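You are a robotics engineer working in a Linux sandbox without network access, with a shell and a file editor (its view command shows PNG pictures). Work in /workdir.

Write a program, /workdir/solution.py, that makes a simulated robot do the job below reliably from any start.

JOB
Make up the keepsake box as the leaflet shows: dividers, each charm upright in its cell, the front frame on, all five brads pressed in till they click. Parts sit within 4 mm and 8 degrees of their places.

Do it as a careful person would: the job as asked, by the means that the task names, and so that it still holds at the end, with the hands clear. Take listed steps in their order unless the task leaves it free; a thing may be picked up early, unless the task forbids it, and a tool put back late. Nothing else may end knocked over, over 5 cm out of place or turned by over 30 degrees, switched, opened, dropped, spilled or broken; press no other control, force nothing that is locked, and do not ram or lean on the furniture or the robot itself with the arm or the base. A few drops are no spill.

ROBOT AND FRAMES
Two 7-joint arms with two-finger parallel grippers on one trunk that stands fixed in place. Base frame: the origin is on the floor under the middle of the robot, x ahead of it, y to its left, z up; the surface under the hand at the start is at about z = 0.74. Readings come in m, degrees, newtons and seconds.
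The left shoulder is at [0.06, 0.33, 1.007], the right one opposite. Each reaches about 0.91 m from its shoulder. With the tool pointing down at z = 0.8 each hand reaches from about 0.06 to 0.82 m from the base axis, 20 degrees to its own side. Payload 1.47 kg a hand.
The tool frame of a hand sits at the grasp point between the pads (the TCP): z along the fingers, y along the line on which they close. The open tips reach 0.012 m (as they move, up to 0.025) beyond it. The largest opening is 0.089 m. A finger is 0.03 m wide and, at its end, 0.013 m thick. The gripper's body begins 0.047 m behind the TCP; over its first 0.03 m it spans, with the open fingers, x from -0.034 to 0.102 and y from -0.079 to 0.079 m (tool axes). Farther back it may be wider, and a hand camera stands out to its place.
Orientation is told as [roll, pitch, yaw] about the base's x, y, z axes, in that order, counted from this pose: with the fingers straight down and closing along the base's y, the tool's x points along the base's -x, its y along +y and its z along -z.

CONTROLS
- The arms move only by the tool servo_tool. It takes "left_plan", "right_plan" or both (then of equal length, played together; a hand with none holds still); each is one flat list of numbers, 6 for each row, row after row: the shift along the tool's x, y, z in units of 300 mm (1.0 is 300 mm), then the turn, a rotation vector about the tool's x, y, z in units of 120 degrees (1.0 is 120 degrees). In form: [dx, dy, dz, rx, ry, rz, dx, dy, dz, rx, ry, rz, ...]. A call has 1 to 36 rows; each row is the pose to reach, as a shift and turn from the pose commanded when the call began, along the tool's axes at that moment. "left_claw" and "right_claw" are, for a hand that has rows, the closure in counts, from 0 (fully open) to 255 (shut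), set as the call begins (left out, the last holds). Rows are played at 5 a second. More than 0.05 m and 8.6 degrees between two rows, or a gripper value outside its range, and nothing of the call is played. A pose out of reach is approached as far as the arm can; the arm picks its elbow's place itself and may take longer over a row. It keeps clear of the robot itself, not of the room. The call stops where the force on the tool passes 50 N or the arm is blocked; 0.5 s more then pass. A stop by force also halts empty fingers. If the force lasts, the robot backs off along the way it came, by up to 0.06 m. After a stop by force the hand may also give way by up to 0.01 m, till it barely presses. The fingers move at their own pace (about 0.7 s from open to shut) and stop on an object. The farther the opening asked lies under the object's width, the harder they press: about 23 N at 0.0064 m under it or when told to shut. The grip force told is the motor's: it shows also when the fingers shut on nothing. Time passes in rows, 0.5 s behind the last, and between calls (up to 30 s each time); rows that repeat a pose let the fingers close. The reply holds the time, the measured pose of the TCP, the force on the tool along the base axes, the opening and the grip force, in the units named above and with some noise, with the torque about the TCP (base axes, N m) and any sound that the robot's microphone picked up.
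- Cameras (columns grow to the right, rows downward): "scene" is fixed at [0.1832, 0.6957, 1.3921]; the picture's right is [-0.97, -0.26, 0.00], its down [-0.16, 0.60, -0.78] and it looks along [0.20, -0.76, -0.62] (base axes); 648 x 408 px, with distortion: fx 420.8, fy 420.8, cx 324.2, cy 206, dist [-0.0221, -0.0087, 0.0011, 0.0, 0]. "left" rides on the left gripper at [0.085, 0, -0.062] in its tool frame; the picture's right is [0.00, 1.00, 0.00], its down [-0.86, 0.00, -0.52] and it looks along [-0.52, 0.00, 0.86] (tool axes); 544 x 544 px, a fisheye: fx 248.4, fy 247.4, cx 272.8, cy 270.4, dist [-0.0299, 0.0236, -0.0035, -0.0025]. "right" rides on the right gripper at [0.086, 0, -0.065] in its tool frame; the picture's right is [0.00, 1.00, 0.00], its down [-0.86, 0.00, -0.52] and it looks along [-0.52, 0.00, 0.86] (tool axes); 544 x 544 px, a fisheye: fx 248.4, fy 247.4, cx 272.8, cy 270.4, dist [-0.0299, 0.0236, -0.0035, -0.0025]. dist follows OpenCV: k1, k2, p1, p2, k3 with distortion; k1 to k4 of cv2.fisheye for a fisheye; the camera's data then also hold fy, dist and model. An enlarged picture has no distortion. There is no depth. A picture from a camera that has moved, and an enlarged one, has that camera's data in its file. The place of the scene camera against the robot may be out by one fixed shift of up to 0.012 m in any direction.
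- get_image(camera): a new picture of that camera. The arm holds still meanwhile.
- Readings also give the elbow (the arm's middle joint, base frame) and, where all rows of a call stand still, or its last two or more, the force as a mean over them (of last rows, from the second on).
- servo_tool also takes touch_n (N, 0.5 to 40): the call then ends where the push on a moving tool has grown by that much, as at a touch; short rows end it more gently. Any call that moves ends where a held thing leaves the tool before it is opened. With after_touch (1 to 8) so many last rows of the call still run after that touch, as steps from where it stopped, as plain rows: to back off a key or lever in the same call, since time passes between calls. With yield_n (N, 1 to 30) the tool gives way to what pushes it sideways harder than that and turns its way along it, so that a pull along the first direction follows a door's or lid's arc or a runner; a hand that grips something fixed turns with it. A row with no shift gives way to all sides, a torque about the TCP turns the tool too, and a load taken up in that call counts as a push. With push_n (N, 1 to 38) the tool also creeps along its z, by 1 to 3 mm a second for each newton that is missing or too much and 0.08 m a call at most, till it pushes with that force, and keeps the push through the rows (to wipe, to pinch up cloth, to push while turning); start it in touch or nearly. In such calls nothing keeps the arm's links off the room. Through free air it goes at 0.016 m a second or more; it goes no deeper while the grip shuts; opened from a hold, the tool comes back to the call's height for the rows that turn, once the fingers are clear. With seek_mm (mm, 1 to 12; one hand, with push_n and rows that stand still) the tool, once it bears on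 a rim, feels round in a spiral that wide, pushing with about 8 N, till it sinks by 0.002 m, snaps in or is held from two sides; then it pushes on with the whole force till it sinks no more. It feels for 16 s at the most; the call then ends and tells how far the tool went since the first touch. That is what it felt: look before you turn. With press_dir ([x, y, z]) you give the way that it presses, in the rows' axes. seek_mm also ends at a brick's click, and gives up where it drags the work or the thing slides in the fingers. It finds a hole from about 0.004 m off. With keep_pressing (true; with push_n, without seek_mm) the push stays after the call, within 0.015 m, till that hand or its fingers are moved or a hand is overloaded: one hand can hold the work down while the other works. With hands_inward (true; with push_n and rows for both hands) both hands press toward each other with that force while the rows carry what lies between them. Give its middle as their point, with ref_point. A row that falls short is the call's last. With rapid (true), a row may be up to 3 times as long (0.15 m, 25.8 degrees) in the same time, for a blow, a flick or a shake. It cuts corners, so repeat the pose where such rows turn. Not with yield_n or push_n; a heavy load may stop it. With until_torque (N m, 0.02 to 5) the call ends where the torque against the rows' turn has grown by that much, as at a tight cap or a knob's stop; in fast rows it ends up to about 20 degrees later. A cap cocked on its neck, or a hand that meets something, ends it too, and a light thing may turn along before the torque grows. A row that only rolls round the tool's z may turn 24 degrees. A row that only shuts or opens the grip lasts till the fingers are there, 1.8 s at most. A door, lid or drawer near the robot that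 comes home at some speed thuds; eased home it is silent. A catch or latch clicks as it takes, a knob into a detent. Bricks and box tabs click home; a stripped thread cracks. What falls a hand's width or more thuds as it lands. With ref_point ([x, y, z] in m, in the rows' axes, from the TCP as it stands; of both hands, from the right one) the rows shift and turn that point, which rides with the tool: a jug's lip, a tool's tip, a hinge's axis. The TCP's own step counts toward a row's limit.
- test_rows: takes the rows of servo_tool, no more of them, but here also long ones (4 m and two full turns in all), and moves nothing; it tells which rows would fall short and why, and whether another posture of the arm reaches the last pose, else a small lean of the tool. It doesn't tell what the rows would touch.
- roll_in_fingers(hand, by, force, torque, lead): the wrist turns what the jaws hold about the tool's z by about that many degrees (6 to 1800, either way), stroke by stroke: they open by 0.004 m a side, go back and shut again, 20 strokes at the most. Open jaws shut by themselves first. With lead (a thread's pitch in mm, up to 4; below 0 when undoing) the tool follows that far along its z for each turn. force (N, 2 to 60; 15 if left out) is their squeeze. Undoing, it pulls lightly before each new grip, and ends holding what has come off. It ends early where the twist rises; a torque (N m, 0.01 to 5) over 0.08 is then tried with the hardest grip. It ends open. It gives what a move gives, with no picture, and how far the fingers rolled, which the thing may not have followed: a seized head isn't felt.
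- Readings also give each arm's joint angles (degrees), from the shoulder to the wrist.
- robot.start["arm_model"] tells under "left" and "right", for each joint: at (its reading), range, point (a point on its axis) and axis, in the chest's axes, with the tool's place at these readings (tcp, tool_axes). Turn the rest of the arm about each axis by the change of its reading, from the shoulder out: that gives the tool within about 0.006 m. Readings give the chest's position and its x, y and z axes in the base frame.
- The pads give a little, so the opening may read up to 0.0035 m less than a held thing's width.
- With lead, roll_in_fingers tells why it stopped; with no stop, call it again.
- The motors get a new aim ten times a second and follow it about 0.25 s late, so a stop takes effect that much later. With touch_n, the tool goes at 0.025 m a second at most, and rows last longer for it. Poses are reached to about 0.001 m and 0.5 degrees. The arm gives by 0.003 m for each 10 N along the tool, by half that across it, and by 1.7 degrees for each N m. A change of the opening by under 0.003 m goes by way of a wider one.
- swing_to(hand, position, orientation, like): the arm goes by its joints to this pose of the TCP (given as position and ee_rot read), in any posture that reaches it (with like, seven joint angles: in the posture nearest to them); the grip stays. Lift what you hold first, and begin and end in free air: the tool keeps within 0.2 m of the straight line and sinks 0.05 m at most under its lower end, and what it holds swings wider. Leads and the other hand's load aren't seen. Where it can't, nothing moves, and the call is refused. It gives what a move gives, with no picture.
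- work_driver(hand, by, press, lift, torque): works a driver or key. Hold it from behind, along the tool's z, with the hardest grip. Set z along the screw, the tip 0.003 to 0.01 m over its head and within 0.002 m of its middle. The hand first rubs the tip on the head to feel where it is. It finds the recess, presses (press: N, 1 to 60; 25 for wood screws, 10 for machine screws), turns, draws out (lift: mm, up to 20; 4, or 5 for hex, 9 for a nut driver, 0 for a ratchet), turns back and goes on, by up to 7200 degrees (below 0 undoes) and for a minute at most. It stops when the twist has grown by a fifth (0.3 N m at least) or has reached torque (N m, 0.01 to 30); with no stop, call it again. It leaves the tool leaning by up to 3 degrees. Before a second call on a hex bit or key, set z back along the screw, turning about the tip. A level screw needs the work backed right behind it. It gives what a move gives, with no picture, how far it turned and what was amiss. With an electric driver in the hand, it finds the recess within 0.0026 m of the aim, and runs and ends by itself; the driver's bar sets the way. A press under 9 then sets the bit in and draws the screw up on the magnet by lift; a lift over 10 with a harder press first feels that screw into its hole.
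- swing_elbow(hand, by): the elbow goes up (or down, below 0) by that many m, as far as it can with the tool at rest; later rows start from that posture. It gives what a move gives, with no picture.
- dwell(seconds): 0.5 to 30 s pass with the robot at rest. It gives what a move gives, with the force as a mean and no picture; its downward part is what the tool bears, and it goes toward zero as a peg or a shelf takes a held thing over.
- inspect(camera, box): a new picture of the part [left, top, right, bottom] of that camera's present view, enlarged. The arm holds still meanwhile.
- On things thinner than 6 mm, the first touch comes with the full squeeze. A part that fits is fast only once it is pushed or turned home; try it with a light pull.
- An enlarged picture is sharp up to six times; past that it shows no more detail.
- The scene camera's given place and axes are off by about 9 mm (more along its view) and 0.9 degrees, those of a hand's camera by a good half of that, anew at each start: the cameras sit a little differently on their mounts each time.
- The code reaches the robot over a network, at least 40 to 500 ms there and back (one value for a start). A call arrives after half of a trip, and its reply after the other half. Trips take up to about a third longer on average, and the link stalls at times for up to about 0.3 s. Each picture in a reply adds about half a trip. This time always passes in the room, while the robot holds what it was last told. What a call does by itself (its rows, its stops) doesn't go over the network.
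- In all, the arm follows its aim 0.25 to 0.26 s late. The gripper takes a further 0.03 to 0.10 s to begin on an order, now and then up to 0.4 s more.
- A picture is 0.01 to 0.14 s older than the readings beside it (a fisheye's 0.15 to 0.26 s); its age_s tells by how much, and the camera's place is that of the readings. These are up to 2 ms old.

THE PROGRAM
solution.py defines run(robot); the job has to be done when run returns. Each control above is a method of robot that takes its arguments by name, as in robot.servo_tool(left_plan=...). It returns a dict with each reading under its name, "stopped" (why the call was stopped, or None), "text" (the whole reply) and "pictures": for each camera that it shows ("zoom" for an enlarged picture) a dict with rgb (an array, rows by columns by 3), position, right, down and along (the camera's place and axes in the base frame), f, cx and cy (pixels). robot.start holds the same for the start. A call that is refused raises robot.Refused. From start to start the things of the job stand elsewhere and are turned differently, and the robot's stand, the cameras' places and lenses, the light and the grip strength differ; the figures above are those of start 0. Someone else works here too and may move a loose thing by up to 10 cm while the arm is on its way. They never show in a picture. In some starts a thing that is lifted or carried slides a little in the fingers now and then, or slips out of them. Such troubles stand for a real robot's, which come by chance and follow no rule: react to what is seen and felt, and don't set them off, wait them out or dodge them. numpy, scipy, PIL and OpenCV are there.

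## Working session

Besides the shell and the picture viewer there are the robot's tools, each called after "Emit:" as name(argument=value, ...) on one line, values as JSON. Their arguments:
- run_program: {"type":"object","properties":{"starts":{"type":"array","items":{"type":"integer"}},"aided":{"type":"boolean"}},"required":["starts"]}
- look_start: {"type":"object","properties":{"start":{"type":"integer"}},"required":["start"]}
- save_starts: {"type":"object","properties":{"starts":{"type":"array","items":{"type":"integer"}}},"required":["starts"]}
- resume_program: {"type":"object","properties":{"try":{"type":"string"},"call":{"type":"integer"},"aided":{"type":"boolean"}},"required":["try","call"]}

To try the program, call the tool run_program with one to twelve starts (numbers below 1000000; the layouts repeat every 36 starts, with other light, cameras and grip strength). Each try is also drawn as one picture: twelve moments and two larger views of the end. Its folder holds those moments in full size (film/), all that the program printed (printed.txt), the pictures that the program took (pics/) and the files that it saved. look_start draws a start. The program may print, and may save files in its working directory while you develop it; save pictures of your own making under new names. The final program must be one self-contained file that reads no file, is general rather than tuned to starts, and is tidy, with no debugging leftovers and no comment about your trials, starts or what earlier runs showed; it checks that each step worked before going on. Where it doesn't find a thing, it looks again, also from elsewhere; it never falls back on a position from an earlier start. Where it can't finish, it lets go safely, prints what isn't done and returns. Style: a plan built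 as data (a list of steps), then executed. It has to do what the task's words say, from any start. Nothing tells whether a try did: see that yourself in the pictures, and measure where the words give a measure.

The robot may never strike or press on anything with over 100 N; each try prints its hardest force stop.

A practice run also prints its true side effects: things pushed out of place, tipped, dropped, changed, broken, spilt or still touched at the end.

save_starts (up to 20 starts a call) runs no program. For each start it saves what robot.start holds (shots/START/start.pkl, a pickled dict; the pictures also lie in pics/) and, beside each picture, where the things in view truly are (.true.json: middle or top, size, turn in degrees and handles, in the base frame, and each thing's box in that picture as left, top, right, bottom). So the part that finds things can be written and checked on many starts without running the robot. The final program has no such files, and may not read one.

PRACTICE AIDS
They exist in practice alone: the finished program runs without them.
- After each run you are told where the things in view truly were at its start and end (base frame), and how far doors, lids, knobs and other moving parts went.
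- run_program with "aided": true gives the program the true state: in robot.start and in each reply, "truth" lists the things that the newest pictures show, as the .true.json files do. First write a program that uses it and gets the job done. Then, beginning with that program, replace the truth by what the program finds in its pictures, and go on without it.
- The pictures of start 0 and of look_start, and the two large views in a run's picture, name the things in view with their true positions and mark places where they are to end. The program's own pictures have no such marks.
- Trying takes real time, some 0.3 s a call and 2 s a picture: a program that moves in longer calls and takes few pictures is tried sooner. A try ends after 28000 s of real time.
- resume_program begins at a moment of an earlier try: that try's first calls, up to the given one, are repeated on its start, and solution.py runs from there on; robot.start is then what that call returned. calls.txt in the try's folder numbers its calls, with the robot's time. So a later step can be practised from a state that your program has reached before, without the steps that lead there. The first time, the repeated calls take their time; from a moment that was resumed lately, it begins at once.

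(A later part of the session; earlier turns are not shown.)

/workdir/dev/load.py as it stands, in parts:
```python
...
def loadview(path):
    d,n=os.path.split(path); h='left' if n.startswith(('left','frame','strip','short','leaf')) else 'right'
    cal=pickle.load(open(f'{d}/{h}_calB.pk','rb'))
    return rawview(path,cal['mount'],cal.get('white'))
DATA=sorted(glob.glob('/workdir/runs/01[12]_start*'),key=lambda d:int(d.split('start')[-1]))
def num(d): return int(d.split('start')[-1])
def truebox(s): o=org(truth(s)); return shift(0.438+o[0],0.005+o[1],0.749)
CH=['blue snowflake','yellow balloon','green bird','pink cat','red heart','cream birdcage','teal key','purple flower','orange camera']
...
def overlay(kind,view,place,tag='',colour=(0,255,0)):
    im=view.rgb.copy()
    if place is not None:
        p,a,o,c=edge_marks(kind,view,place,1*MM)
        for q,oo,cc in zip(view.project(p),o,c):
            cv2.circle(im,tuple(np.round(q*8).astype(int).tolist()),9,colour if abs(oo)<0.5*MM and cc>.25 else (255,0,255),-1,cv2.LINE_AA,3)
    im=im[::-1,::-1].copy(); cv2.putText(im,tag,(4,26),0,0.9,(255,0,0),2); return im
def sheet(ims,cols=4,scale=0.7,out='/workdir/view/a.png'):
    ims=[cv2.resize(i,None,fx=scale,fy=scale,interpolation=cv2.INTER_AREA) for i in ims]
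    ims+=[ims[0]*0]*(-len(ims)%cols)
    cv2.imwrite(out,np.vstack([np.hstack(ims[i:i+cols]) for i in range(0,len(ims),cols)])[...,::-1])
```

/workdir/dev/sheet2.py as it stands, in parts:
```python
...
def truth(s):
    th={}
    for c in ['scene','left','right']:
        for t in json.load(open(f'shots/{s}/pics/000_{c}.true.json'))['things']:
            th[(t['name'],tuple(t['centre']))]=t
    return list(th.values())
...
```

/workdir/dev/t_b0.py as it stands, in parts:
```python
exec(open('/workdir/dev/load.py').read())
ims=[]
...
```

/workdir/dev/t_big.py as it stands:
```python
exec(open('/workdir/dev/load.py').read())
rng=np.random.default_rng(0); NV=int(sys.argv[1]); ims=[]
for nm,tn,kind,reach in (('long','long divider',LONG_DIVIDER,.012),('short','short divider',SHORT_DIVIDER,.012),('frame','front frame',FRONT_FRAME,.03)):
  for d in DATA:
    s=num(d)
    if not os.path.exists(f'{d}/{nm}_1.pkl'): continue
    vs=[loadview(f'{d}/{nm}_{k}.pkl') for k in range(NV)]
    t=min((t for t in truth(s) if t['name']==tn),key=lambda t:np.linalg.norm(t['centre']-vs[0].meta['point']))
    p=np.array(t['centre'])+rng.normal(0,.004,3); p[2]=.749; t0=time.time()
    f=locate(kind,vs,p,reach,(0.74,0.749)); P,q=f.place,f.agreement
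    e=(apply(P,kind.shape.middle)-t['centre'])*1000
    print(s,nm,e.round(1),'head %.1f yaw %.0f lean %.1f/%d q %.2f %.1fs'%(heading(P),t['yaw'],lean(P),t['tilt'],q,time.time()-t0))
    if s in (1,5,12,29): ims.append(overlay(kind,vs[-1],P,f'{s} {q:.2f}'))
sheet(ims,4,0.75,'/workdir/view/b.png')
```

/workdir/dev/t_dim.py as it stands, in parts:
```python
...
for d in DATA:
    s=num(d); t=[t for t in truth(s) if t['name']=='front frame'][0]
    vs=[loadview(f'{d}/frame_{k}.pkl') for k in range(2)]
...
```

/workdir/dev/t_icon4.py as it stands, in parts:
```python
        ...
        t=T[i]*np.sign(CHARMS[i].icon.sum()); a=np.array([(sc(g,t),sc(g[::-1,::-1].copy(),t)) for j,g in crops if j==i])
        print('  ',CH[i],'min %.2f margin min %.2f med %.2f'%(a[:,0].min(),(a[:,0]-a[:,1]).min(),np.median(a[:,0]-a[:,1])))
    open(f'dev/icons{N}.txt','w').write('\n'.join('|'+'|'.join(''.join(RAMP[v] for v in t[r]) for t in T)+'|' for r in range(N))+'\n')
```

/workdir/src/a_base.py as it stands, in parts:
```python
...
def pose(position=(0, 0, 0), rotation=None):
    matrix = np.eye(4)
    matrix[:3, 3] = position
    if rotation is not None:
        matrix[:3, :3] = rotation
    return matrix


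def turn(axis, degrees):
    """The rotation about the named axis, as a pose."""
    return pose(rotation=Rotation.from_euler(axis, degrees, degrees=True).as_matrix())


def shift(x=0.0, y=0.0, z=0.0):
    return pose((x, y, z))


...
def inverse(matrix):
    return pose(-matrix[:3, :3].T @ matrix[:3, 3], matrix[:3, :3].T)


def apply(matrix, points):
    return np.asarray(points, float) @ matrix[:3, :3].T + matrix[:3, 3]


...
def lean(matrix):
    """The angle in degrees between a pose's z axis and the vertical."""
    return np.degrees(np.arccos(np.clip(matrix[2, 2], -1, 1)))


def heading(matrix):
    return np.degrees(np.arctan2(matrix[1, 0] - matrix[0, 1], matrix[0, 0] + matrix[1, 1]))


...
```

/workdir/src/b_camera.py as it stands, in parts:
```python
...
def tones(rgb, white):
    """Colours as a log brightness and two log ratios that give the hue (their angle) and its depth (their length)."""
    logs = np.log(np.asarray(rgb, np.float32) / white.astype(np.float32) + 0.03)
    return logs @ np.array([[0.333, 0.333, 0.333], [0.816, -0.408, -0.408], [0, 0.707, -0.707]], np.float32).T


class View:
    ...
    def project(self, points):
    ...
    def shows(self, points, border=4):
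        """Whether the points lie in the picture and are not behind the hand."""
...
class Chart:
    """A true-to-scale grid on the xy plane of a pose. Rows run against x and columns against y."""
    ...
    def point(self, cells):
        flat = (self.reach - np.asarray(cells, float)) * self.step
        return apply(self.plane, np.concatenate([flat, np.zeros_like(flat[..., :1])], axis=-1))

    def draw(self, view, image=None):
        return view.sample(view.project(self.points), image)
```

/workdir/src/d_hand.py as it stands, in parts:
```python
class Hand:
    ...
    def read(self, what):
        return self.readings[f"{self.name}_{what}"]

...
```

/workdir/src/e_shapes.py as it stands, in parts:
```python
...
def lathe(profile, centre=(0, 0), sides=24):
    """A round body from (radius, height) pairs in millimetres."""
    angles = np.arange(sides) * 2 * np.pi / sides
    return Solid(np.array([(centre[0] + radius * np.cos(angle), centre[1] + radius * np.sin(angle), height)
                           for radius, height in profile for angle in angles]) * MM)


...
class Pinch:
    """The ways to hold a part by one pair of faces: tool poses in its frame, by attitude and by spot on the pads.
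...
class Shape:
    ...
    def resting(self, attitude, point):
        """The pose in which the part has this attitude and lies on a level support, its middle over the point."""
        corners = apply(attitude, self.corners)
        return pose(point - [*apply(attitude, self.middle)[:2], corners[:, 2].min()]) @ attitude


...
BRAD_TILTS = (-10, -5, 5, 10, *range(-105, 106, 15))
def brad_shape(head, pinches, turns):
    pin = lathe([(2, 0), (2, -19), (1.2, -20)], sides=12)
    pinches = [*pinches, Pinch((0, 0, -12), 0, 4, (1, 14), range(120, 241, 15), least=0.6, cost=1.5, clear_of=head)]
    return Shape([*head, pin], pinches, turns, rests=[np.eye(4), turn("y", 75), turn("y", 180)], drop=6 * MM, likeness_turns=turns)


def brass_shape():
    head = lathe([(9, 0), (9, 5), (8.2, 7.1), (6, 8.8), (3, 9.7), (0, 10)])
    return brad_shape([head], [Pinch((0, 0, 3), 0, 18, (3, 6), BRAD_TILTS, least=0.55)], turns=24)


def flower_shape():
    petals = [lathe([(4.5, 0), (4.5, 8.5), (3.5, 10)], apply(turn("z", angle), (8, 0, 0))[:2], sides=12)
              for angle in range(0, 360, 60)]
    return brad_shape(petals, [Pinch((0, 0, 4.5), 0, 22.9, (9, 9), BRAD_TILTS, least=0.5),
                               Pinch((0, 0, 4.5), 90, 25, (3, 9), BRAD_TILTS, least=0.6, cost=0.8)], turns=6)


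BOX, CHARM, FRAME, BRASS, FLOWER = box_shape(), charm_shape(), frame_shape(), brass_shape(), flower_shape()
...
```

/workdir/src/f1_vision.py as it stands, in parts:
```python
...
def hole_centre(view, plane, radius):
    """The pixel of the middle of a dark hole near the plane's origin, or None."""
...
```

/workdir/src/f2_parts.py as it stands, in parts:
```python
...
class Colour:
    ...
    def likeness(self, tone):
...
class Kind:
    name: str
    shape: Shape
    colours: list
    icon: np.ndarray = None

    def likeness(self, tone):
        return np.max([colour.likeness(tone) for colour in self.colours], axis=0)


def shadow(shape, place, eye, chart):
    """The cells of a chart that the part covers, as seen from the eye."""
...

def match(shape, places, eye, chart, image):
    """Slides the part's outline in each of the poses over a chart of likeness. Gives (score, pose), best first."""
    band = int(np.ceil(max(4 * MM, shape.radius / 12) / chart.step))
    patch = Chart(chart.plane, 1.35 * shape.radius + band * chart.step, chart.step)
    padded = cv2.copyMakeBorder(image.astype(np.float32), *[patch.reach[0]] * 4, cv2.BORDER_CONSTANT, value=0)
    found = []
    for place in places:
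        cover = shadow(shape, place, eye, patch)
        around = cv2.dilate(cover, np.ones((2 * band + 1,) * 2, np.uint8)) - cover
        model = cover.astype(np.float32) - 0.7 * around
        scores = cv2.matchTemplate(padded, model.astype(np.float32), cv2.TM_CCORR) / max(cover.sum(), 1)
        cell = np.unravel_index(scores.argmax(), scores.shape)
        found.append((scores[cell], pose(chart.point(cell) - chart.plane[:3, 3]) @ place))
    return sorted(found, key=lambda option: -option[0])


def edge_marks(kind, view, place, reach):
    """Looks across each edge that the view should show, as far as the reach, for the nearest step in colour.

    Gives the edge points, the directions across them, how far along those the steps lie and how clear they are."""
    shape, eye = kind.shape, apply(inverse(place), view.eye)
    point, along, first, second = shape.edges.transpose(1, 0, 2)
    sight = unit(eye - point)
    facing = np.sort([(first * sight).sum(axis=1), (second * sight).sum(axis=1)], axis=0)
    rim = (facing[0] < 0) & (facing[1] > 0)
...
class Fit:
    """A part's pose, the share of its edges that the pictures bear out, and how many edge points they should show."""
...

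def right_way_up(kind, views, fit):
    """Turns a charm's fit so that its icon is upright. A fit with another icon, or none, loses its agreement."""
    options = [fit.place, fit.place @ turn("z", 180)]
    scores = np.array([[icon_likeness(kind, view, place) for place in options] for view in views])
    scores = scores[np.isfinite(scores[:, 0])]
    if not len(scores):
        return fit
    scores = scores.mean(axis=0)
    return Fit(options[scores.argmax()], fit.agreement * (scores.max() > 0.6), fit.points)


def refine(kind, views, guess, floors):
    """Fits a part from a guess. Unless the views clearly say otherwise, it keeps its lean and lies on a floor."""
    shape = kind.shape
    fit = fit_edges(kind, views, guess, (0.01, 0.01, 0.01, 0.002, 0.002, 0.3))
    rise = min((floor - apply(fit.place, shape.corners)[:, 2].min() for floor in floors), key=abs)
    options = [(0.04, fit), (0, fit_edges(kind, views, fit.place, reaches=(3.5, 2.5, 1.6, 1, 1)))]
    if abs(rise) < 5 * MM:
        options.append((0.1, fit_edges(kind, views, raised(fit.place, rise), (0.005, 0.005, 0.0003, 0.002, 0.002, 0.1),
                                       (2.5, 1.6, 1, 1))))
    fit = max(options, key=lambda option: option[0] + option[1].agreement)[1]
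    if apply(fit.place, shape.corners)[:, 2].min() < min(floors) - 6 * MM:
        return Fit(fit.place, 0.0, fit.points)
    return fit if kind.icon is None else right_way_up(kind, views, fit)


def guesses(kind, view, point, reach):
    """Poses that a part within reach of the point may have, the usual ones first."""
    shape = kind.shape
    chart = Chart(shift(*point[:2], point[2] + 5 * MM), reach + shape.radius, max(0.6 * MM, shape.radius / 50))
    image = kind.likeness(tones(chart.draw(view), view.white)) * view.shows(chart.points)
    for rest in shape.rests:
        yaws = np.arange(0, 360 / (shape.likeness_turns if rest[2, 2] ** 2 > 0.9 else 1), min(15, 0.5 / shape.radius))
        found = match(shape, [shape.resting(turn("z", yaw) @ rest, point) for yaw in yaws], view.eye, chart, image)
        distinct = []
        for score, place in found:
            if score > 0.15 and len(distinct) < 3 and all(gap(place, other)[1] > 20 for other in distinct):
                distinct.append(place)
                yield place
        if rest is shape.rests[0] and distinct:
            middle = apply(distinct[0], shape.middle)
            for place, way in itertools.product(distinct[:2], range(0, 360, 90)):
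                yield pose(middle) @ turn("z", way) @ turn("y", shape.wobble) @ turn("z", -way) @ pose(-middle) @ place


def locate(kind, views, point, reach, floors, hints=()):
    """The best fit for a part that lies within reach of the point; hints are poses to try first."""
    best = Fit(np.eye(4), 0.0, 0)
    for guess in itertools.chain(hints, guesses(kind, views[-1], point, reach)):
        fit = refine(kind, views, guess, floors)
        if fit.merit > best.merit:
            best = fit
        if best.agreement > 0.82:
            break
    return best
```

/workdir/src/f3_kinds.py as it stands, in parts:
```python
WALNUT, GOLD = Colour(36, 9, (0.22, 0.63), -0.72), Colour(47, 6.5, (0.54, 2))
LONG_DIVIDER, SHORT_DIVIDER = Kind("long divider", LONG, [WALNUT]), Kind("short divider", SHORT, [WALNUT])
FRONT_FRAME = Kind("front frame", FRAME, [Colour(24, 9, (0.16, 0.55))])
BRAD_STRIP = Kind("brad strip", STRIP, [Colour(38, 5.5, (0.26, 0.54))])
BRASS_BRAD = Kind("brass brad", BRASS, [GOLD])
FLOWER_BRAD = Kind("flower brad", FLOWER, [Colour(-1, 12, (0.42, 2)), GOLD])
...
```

View /workdir/view/a.png

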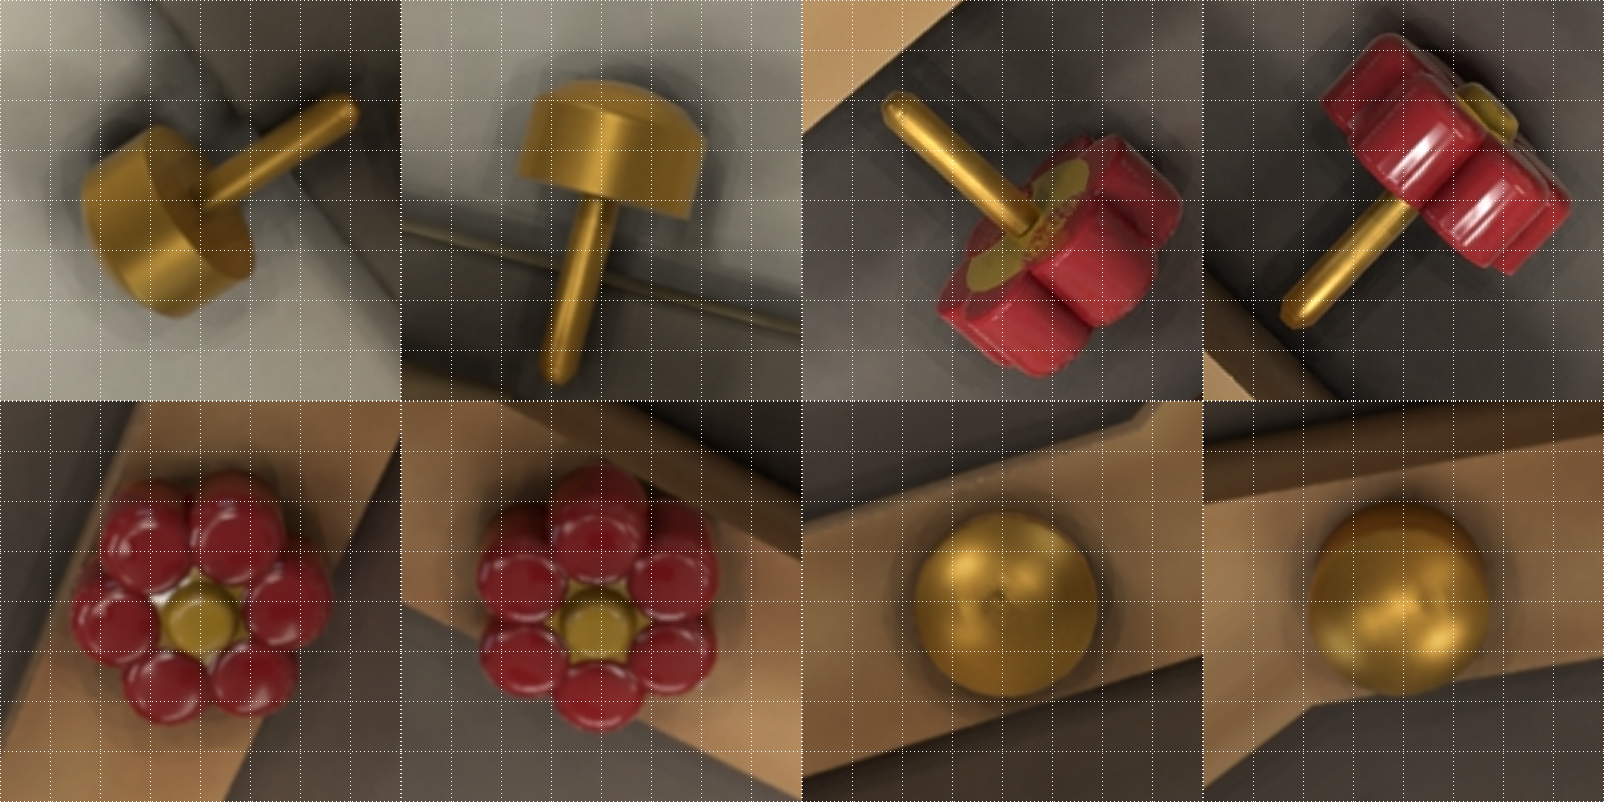

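```bash
cd /workdir; python3 - <<'EOF'
s=open('src/e_shapes.py').read()
s=s.replace("pin = lathe([(2, 0), (2, -19), (1.2, -20)], sides=12)","pin = lathe([(2, 0), (2, -18), (1, -20)], sides=12)")
s=s.replace("""    head = lathe([(9, 0), (9, 5), (8.2, 7.1), (6, 8.8), (3, 9.7), (0, 10)])
    return brad_shape([head], [Pinch((0, 0, 3), 0, 18, (3, 6), BRAD_TILTS, least=0.55)], turns=24)""",
"""    head = lathe([(9, 0), (9, 8), (5, 10.2), (0, 11)])
    return brad_shape([head], [Pinch((0, 0, 4.5), 0, 18, (3, 9), BRAD_TILTS, least=0.55)], turns=24)""")
s=s.replace("""lathe([(4.5, 0), (4.5, 8.5), (3.5, 10)], apply(turn("z", angle), (8, 0, 0))[:2], sides=12)""","""lathe([(4.8, 0), (4.8, 8.3), (3.8, 9.5)], apply(turn("z", angle), (8.2, 0, 0))[:2], sides=12)""")
s=s.replace("""Pinch((0, 0, 4.5), 0, 22.9, (9, 9)""","""Pinch((0, 0, 4.5), 0, 23.8, (9, 9)""").replace("Pinch((0, 0, 4.5), 90, 25, (3, 9)","Pinch((0, 0, 4.5), 90, 26, (3, 9)")
open('src/e_shapes.py','w').write(s)
s=open('src/f2_parts.py').read()
i=s.index('def match'); j=s.index('def edge_marks')
s=s[:i]+'''def matches(kind, rest, view, point, reach, known=()):
    """Slides the part's outline, lying in that way and turned all round, over its colour in the view.

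    Known are (shape, pose) pairs whose colour does not count. Gives the chart of the places within reach of the
    point, the poses tried at the point, and a map of scores for each of them."""
    shape = kind.shape
    step = max(0.6 * MM, shape.radius / 50, reach / 90)
    band = int(np.ceil(max(4 * MM, shape.radius / 12) / step))
    plane = shift(*point[:2], point[2] + 8 * MM)
    patch, middles = Chart(plane, 1.35 * shape.radius + band * step, step), Chart(plane, reach, step)
    chart = Chart(plane, (patch.reach + middles.reach) * step, step)
    image = kind.likeness(tones(chart.draw(view), view.white)) * view.shows(chart.points)
    for other, place in known:
        image *= 1 - cv2.dilate(shadow(other, place, view.eye, chart), np.ones((3, 3), np.uint8))
    yaws = np.arange(0, 360 / (shape.likeness_turns if rest[2, 2] ** 2 > 0.9 else 1), min(15, 0.35 / shape.radius))
    places, scores = [shape.resting(turn("z", yaw) @ rest, point) for yaw in yaws], []
    for place in places:
        cover = shadow(shape, place, view.eye, patch)
        model = 1.7 * cover - 0.7 * cv2.dilate(cover, np.ones((2 * band + 1,) * 2, np.uint8))
        scores.append(cv2.matchTemplate(image.astype(np.float32), model.astype(np.float32), cv2.TM_CCORR) / cover.sum())
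    return middles, places, np.array(scores)


def candidates(kind, view, point, reach, known):
    """Scores and rough poses of the things within reach of the point that might be of this kind, the best first."""
    found = []
    for rest in kind.shape.rests:
        middles, places, scores = matches(kind, rest, view, point, reach, known)
        best = scores.max(axis=0)
        for cell in np.argwhere((best >= cv2.dilate(best, np.ones((7, 7), np.uint8))) & (best > kind.least_score)):
            offset = middles.point(cell) - middles.plane[:3, 3]
            found.append((best[tuple(cell)], pose(offset) @ places[scores[:, cell[0], cell[1]].argmax()]))
    distinct = []
    for score, place in sorted(found, key=lambda option: -option[0]):
        middle = apply(place, kind.shape.middle)
        if all(np.linalg.norm(middle - apply(other, kind.shape.middle)) > 0.022 for _, other in distinct):
            distinct.append((score, place))
    return distinct


'''+s[j:]
i=s.index('def guesses'); j=s.index('def locate')
s=s[:i]+'''def guesses(kind, view, point, reach, known):
    """Poses that a part within reach of the point may have, the usual ones first."""
    shape = kind.shape
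    for rest in shape.rests:
        middles, places, scores = matches(kind, rest, view, point, reach, known)
        best, distinct = scores.max(axis=(1, 2)), []
        for index in np.argsort(-best):
            cell = np.unravel_index(scores[index].argmax(), middles.shape)
            place = pose(middles.point(cell) - middles.plane[:3, 3]) @ places[index]
            if best[index] > 0.15 and len(distinct) < 3 and all(gap(place, other)[1] > 20 for other in distinct):
                distinct.append(place)
                yield place
        if rest is shape.rests[0] and distinct:
            middle = apply(distinct[0], shape.middle)
            for place, way in itertools.product(distinct[:2], range(0, 360, 90)):
                yield pose(middle) @ turn("z", way) @ turn("y", shape.wobble) @ turn("z", -way) @ pose(-middle) @ place


'''+s[j:]
s=s.replace("def locate(kind, views, point, reach, floors, hints=()):","def locate(kind, views, point, reach, floors, hints=(), known=()):").replace("guesses(kind, views[-1], point, reach))","guesses(kind, views[-1], point, reach, known))")
s=s.replace("""    icon: np.ndarray = None
""","""    icon: np.ndarray = None
    least_score: float = 0.15
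""")
open('src/f2_parts.py','w').write(s)
EOF
cat > dev/t_surv.py <<'EOF'
exec(open('/workdir/dev/load.py').read())
KINDS=[FRONT_FRAME,BRAD_STRIP,LONG_DIVIDER,SHORT_DIVIDER,*CHARMS,FLOWER_BRAD,BRASS_BRAD]
NAMES=['front frame','strip','long divider','short divider',*[c+' mount' for c in CH],'flower','brass brad']
S={k.name:([],[]) for k in KINDS}; ims=[]; t0=time.time(); n=0
for d in DATA[::int(sys.argv[1])]:
    s=num(d); box=truebox(s); T=truth(s)
    for f,p in (('left_survey0',(-0.1,0.24)),('left_survey1',(-0.13,0.0)),('right_survey0',(-0.1,-0.3)),('right_survey1',(0.12,-0.28))):
        if not os.path.exists(f'{d}/{f}.pkl'): continue
        v=loadview(f'{d}/{f}.pkl'); p=apply(box,[*p,-.003]); im=v.rgb.copy(); known=[(BOX,box)]; n+=1
        for k,nm in zip(KINDS,NAMES):
            tr=[np.array(t['centre']) for t in T if t['name']==nm]
            if nm=='strip': tr=[apply(box,[-.157,.241,0])]
            if nm=='flower': tr=[apply(box,[-.157,.241,0])]
            if nm=='brass brad': tr=[apply(box,[-.157,.241+y,0]) for y in (-.094,-.047,.047,.094)]
            c=candidates(k,v,p,0.16,known); hit=set()
            for sc,P in c:
                m=apply(P,k.shape.middle); ds=[np.linalg.norm((m-t)[:2]) for t in tr]
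                if ds and min(ds)<.022:
                    S[k.name][0].append(sc); hit.add(int(np.argmin(ds)))
                    if k is not BRAD_STRIP: known.append((k.shape,P))
                elif not ds or np.abs(tr[int(np.argmin(ds))]-p)[:2].max()<.16 or min(ds)>.06:
                    S[k.name][1].append(sc)
                    if sc>.3: cv2.putText(im,f'{k.name[:6]}{sc:.2f}',tuple(v.project(m).astype(int).tolist()),0,.45,(255,0,0),1)
            for i,t in enumerate(tr):
                if i not in hit and np.abs(t-p)[:2].max()<.14: S[k.name][0].append(0); print('missed',s,f,nm)
        ims.append(im)
for k,(a,b) in S.items(): print(k,'true',len(a),np.sort(a)[:4].round(2),'med %.2f'%np.median(a),'false',len(b),np.sort(b)[::-1][:8].round(2))
print((time.time()-t0)/n); sheet(ims[:12],4,.75)
EOF
python3 dev/t_surv.py 1
```

```text
missed 2 left_survey0 brass brad
missed 4 left_survey0 brass brad
missed 5 right_survey1 red heart mount
missed 9 left_survey0 brass brad
missed 10 left_survey0 brass brad
missed 14 left_survey0 flower
missed 27 left_survey0 brass brad
missed 29 right_survey0 purple flower mount
missed 31 left_survey0 brass brad
missed 35 left_survey0 flower
missed 35 left_survey0 brass brad
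front frame true 13 [0.82 0.84 0.85 0.85] med 0.86 false 122 [0.41 0.41 0.4  0.39 0.39 0.39 0.38 0.38]
brad strip true 13 [0.56 0.57 0.57 0.59] med 0.61 false 173 [0.52 0.49 0.48 0.47 0.47 0.45 0.44 0.44]
long divider true 27 [0.42 0.45 0.46 0.5 ] med 0.61 false 283 [0.76 0.75 0.73 0.7  0.7  0.69 0.69 0.68]
short divider true 26 [0.61 0.62 0.63 0.65] med 0.72 false 217 [0.66 0.65 0.64 0.61 0.58 0.58 0.58 0.57]
snowflake charm true 21 [0.52 0.66 0.72 0.72] med 0.75 false 1 [0.47]
balloon charm true 24 [0.61 0.72 0.77 0.77] med 0.84 false 87 [0.32 0.3  0.3  0.3  0.3  0.29 0.29 0.29]
bird charm true 24 [0.56 0.61 0.63 0.74] med 0.78 false 5 [0.41 0.28 0.27 0.22 0.15]
cat charm true 18 [0.63 0.77 0.81 0.81] med 0.84 false 1 [0.18]
heart charm true 22 [0.   0.44 0.51 0.61] med 0.66 false 17 [0.74 0.59 0.39 0.37 0.36 0.35 0.34 0.29]
birdcage charm true 16 [0.53 0.54 0.6  0.64] med 0.75 false 186 [0.71 0.66 0.52 0.51 0.49 0.48 0.48 0.47]
key charm true 17 [0.64 0.76 0.76 0.77] med 0.81 false 0 []
flower charm true 25 [0.   0.46 0.67 0.7 ] med 0.74 false 3 [0.75 0.21 0.18]
camera charm true 26 [0.4  0.43 0.44 0.48] med 0.65 false 1 [0.18]
flower brad true 13 [0.   0.   0.33 0.35] med 0.52 false 86 [0.62 0.6  0.59 0.59 0.57 0.57 0.57 0.57]
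brass brad true 61 [0. 0. 0. 0.] med 0.72 false 15 [0.77 0.74 0.67 0.58 0.56 0.52 0.45 0.44]
9.515264726602114
```

View /workdir/view/a.png

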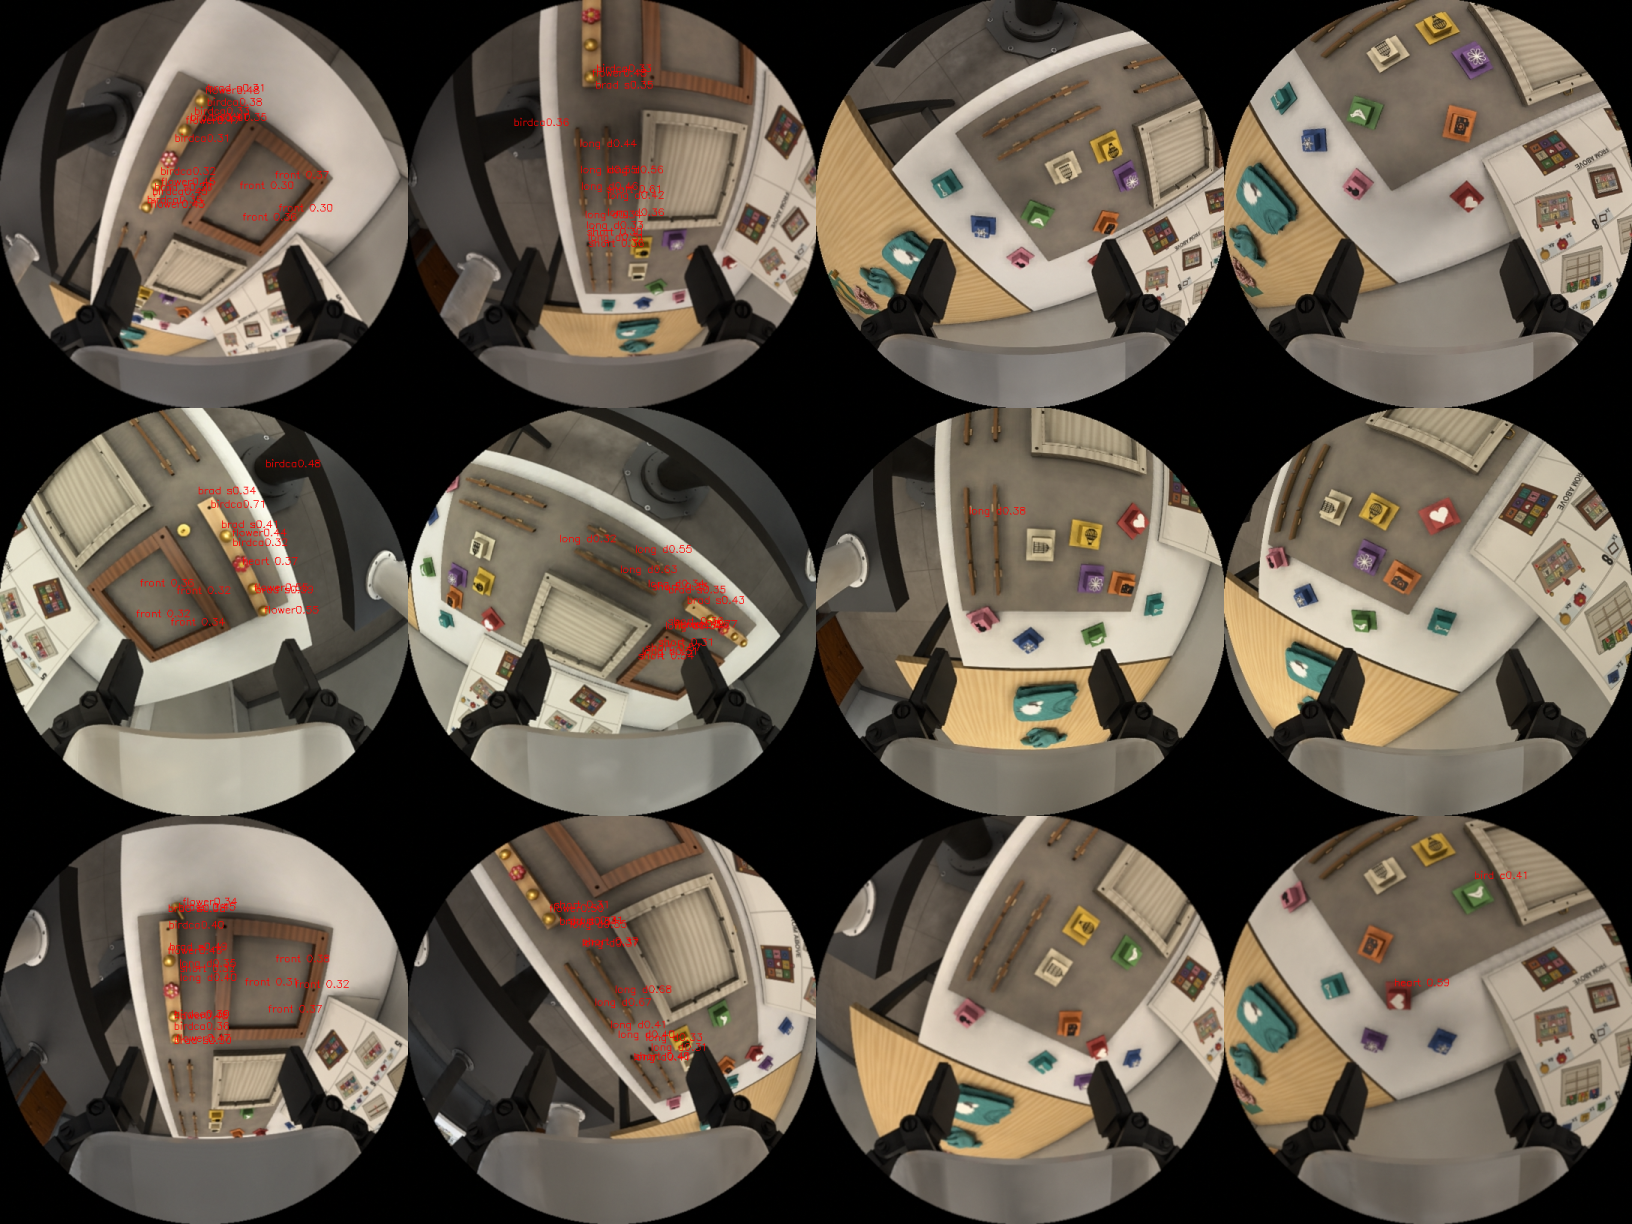

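```bash
cd /workdir; python3 - <<'EOF'
s=open('src/f2_parts.py').read()
i=s.index('def matches'); j=s.index('def edge_marks')
s=s[:i]+'''def matches(shape, colour, rest, view, point, reach, known):
    """Slides the part's outline, lying in that way and turned all round, over its colour in the view.

    Known are (shape, pose) pairs whose colour does not count. Gives the chart of the places within reach of the
    point, the poses tried at the point, and a map of scores for each of them."""
    step = max(0.6 * MM, shape.radius / 50, reach / 90)
    band = int(np.ceil(max(4 * MM, shape.radius / 12) / step))
    plane = shift(*point[:2], point[2] + 8 * MM)
    patch, middles = Chart(plane, 1.35 * shape.radius + band * step, step), Chart(plane, reach, step)
    chart = Chart(plane, (patch.reach + middles.reach) * step, step)
    image = colour.likeness(tones(chart.draw(view), view.white)) * view.shows(chart.points)
    for other, place in known:
        image *= 1 - cv2.dilate(shadow(other, place, view.eye, chart), np.ones((3, 3), np.uint8))
    yaws = np.arange(0, 360 / (shape.likeness_turns if rest[2, 2] ** 2 > 0.9 else 1), min(15, 0.35 / shape.radius))
    places, scores = [shape.resting(turn("z", yaw) @ rest, point) for yaw in yaws], []
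    for place in places:
        cover = shadow(shape, place, view.eye, patch)
        model = 1.7 * cover - 0.7 * cv2.dilate(cover, np.ones((2 * band + 1,) * 2, np.uint8))
        scores.append(cv2.matchTemplate(image.astype(np.float32), model.astype(np.float32), cv2.TM_CCORR) / cover.sum())
    return middles, places, np.array(scores)


def candidate(kind, view, point, reach, known, tried):
    """The score and the rough pose of the likeliest thing of this kind within reach, away from the tried points."""
    middles, places, scores = matches(kind.shape, kind.colours[0], kind.shape.rests[0], view, point, reach, known)
    for spot in tried:
        scores *= np.linalg.norm((middles.points - spot)[..., :2], axis=-1) > 0.012 + kind.shape.radius / 8
    index, *cell = np.unravel_index(scores.argmax(), scores.shape)
    return scores.max(), pose(middles.point(cell) - middles.plane[:3, 3]) @ places[index]


'''+s[j:]
s=s.replace("matches(kind, rest, view, point, reach, known)","matches(shape, kind, rest, view, point, reach, known)")
i=s.index('def right_way_up'); j=s.index('def refine')
s=s[:i]+'''def holes_likeness(kind, view, place):
    """The share of the part's holes that show where they should."""
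    shape = kind.shape
    return np.mean([hole_centre(view, place @ pose(hole), shape.hole_radius) is not None for hole in shape.holes])


def right_way_round(kind, views, fit):
    """Gives a fit the half turn that its icon or its holes may call for. If neither way fits them, it agrees with nothing."""
    likeness = icon_likeness if kind.icon is not None else holes_likeness
    options = [fit.place, fit.place @ turn("z", 180)]
    scores = np.array([[likeness(kind, view, place) for place in options] for view in views])
    scores = scores[np.isfinite(scores[:, 0])]
    if not len(scores):
        return fit
    scores = scores.mean(axis=0)
    return Fit(options[scores.argmax()], fit.agreement * (scores.max() > 0.55), fit.points)


def colour_share(kind, view, place):
    """How much of the part's outline in the view has its main colour."""
    shape = kind.shape
    chart = Chart(pose(apply(place, shape.middle), view.pose[:3, :3]), 1.3 * shape.radius, shape.radius / 40)
    inside = (shadow(shape, place, view.eye, chart) > 0) & view.shows(chart.points)
    return kind.colours[0].likeness(tones(chart.draw(view), view.white))[inside].sum() / max(inside.sum(), 1)


'''+s[j:]
s=s.replace('''    if apply(fit.place, shape.corners)[:, 2].min() < min(floors) - 6 * MM:
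        return Fit(fit.place, 0.0, fit.points)
    return fit if kind.icon is None else right_way_up(kind, views, fit)''','''    sunk = apply(fit.place, shape.corners)[:, 2].min() < min(floors) - 6 * MM
    if sunk or colour_share(kind, views[-1], fit.place) < 0.2:
        return Fit(fit.place, 0.0, fit.points)
    return right_way_round(kind, views, fit) if kind.icon is not None or len(shape.holes) else fit''')
s=s.replace("    least_score: float = 0.15\n","")
open('src/f2_parts.py','w').write(s)
EOF
python3 dev/t_big.py 1 > /tmp/big.txt &
cat > dev/t_brad.py <<'EOF'
exec(open('/workdir/dev/load.py').read())
ims=[]; NV=int(sys.argv[1]); R=[]
for d in DATA:
    s=num(d); box=truebox(s); known=[]
    v0=loadview(f'{d}/left_survey0.pkl'); p=apply(box,[-.13,.24,0]); FL=(.74,.749)
    sc,P=candidate(BRAD_STRIP,v0,p,.16,[],[]); f=locate(BRAD_STRIP,[v0],apply(P,[0,0,0]),.01,FL); e=(inverse(box)@f.place)
    print(s,'strip %.2f q %.2f'%(sc,f.agreement),e[:3,3]*1000,'%.1f %.1f'%(heading(e),lean(e)))
    for kind,n in ((FLOWER_BRAD,1),(BRASS_BRAD,4)):
        tried=[]
        for i in range(n):
            sc,P=candidate(kind,v0,p,.16,known,tried); m=apply(P,kind.shape.middle); m[2]=.749
            best=None
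            for k in range(3):
                vs=[loadview(f'{d}/strip{k}_{j}.pkl') for j in range(NV)]
                if all(v.shows(m+np.array([[.012,.012,.02],[-.012,-.012,0],[.012,-.012,0],[-.012,.012,.02]])).all() for v in vs): best=vs
            if best is None: print('   unseen %.2f'%sc,m); tried.append(m); continue
            t0=time.time(); f=locate(kind,best,m,.015,(.74,.749,.751),known=known); e=inverse(box)@f.place
            ok=np.abs(e[:3,3]*1000-[-157,241+47*round((e[1,3]*1000-241)/47),22]).max()<1.2 and lean(e)<3 and f.agreement>.6
            if ok: R.append([*(e[:3,3]*1000-[-157,241+47*round((e[1,3]*1000-241)/47),22]),f.agreement,sc,time.time()-t0])
            else:
                print('  ',kind.name,'%.2f q %.2f'%(sc,f.agreement),(e[:3,3]*1000).round(1),'lean %.0f'%lean(e),'%.1fs'%(time.time()-t0))
                im=overlay(kind,best[-1],f.place); c=(543-best[-1].project(apply(f.place,kind.shape.middle) if f.agreement else m)).clip(110,433).astype(int)
                im=cv2.resize(im[c[1]-110:c[1]+110,c[0]-110:c[0]+110],(400,400)); cv2.putText(im,f'{s} {f.agreement:.2f} {lean(e):.0f}',(4,26),0,0.9,(255,0,0),2); ims.append(im)
            tried.append(m)
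            if f.agreement>.5: known.append((kind.shape,f.place))
R=np.array(R); print(len(R),R.mean(0),R.std(0),R.min(0))
sheet(ims[:24],6,.66)
EOF
python3 dev/t_brad.py 1; wait; grep -v long /tmp/big.txt
```

```text
1 strip 0.55 q 0.82 [-155.9751  242.1668   -5.2223] -0.1 8.4
   brass brad 0.61 q 0.82 [-157.   193.3   20. ] lean 0 0.6s
   brass brad 0.59 q 0.91 [-157.3  146.6   20. ] lean 0 0.1s
2 strip 0.60 q 0.81 [-159.8113  239.5066   -8.0952] -179.9 10.2
   flower brad 0.58 q 0.70 [-152.4  243.9   16.4] lean 180 1.6s
   brass brad 0.77 q 0.91 [-157.4  335.3   20. ] lean 0 0.1s
   brass brad 0.74 q 0.95 [-158.3  288.2   20. ] lean 8 0.1s
   brass brad 0.60 q 0.88 [-156.8  193.8   20. ] lean 0 0.1s
   brass brad 0.19 q 0.94 [-108.6  157.5   10.6] lean 15 0.3s
4 strip 0.66 q 0.73 [-156.1863  242.36      9.6391] -179.9 1.3
   flower brad 0.45 q 0.65 [-156.   232.7   11.5] lean 180 1.8s
   brass brad 0.64 q 0.85 [-157.   193.3   20. ] lean 0 0.1s
   brass brad 0.60 q 0.91 [-157.3  288.1   20. ] lean 0 0.1s
   brass brad 0.40 q 0.48 [-143.2  361.9    8.7] lean 75 0.6s
5 strip 0.59 q 0.72 [-157.2393  242.4679    3.8128] -0.3 1.8
   flower brad 0.53 q 0.64 [-158.   232.9   11.5] lean 180 1.7s
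9 strip 0.65 q 0.72 [-156.0613  243.1322    4.6602] -0.6 3.5
   brass brad 0.49 q 0.83 [-173.9  188.9   19.8] lean 12 0.1s
10 strip 0.62 q 0.73 [-159.0463  241.3654   16.4176] -0.3 4.8
   brass brad 0.63 q 0.82 [-157.1  193.5   20. ] lean 0 0.1s
   unseen 0.60 [0.4811 0.0957 0.749 ]
12 strip 0.57 q 0.78 [-156.0339  242.5763   -3.5048] -0.4 6.5
   brass brad 0.58 q 0.93 [-171.6  328.3   20. ] lean 0 0.1s
14 strip 0.67 q 0.77 [-156.4972  242.9616    3.7936] -0.6 3.3
   unseen 0.09 [0.54   0.3199 0.749 ]
   brass brad 0.72 q 0.86 [-156.6  193.9   20. ] lean 0 0.1s
   brass brad 0.70 q 0.84 [-157.6  288.6   20. ] lean 0 0.1s
25 strip 0.64 q 0.77 [-156.6651  237.7689   -3.4743] -179.9 7.4
   brass brad 0.61 q 0.90 [-157.3  287.7   20. ] lean 0 0.1s
   brass brad 0.59 q 0.85 [-156.8  193.3   20. ] lean 0 0.1s
   brass brad 0.56 q 0.69 [-157.9  350.5   21.6] lean 15 0.9s
   brass brad 0.55 q 0.93 [-157.4  147.1   20. ] lean 0 0.1s
27 strip 0.59 q 0.61 [-157.2032  241.9959    2.7161] 1.2 5.7
   flower brad 0.55 q 0.76 [-158.1  241.4   20. ] lean 0 1.7s
   brass brad 0.63 q 0.90 [-157.3  335.8   20. ] lean 0 0.1s
   brass brad 0.58 q 0.89 [-157.1  288.6   20. ] lean 0 0.1s
   brass brad 0.53 q 0.89 [-157.7  194.    20. ] lean 0 0.1s
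   brass brad 0.48 q 0.81 [-124.2   77.1    6.3] lean 86 0.6s
29 strip 0.60 q 0.71 [-156.247   239.8088    4.5723] 0.2 1.9
   flower brad 0.42 q 0.66 [-154.5  235.3   16.5] lean 180 1.5s
   brass brad 0.79 q 0.84 [-156.9  287.2   20. ] lean 0 0.1s
31 strip 0.68 q 0.74 [-155.5809  242.5347   10.8722] 180.0 2.2
   flower brad 0.52 q 0.61 [-157.6  232.2   11.5] lean 180 1.7s
   brass brad 0.67 q 0.84 [-157.1  193.1   20. ] lean 0 0.1s
   brass brad 0.45 q 0.55 [-199.7  145.4   11. ] lean 180 0.6s
35 strip 0.72 q 0.78 [-155.6557  239.8817    5.6898] -179.8 1.7
   flower brad 0.41 q 0.57 [-119.6  246.7   14.6] lean 75 1.5s
   brass brad 0.76 q 0.85 [-142.6  289.    22. ] lean 0 0.1s
   brass brad 0.03 q 0.50 [-110.9  149.9   13. ] lean 180 0.6s
29 [ 0.1702  0.349  -0.001   0.8719  0.6159  0.4119] [0.2704 0.318  0.0031 0.0677 0.1223 0.6193] [-0.424  -0.2256 -0.0064  0.7214  0.3176  0.0654]
1 short [0.2 0.2 1. ] head 89.9 yaw -90 lean 2.0/180 q 0.91 0.3s
2 short [0.  0.4 0. ] head 89.8 yaw -90 lean 0.0/180 q 0.85 0.4s
4 short [ 0.1 -0.  -0. ] head 90.0 yaw -90 lean 0.0/180 q 0.90 0.4s
5 short [0.  0.5 1.1] head 89.8 yaw -90 lean 2.3/180 q 0.91 0.4s
9 short [0.1 0.2 1. ] head 90.2 yaw -90 lean 2.8/180 q 0.90 0.3s
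10 short [-0.2  0.7  1.3] head 90.0 yaw -90 lean 3.2/180 q 0.90 0.3s
12 short [0.2 0.1 1. ] head 89.7 yaw -90 lean 3.4/180 q 0.90 0.3s
14 short [-0.2  0.4  0. ] head 89.9 yaw -90 lean 0.0/180 q 0.88 0.3s
25 short [-0.   0.3  1.1] head 90.2 yaw -90 lean 2.7/180 q 0.91 0.3s
27 short [-0.2  0.2  0.3] head 90.2 yaw -90 lean 2.5/180 q 0.91 0.4s
29 short [ 0.1 -0.   0.9] head 90.1 yaw -90 lean 3.1/180 q 0.89 0.3s
31 short [-0.1  0.   1.3] head 90.1 yaw -90 lean 2.8/180 q 0.90 0.3s
35 short [0.4 0.3 4. ] head 90.1 yaw -90 lean 4.1/180 q 0.89 0.3s
1 frame [-0.1  0.1  0. ] head -0.2 yaw -90 lean 0.0/0 q 0.75 1.9s
2 frame [-0.3  0.5 -0. ] head 0.1 yaw -90 lean 0.0/0 q 0.85 0.7s
4 frame [-0.2  0.2 -0.2] head 0.2 yaw -90 lean 0.0/0 q 0.84 0.8s
5 frame [ 0.3  0.2 -0. ] head -75.8 yaw -165 lean 0.0/0 q 0.93 0.6s
9 frame [-0.2  0.   0. ] head 0.1 yaw -90 lean 0.0/0 q 0.91 0.6s
10 frame [-0.5  0.3  0.1] head -0.1 yaw -90 lean 0.0/0 q 0.79 1.8s
12 frame [ 0.4  0.2 -0.2] head -0.4 yaw -90 lean 0.0/0 q 0.81 2.0s
14 frame [ 0.   0.4 -0. ] head -0.1 yaw -90 lean 0.0/0 q 0.93 0.7s
25 frame [-0.2  0.2 -0.3] head 0.1 yaw -90 lean 0.2/0 q 0.82 1.7s
27 frame [-0.1  0.5 -0.1] head 0.1 yaw -90 lean 0.0/0 q 0.77 1.8s
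29 frame [-0.3  0.1  0. ] head 0.1 yaw -90 lean 0.1/0 q 0.81 2.0s
31 frame [-0.3  0.8  0.1] head -0.0 yaw -90 lean 0.0/0 q 0.84 0.7s
35 frame [0.7 0.5 0. ] head 0.1 yaw -90 lean 0.0/0 q 0.89 0.6s
```

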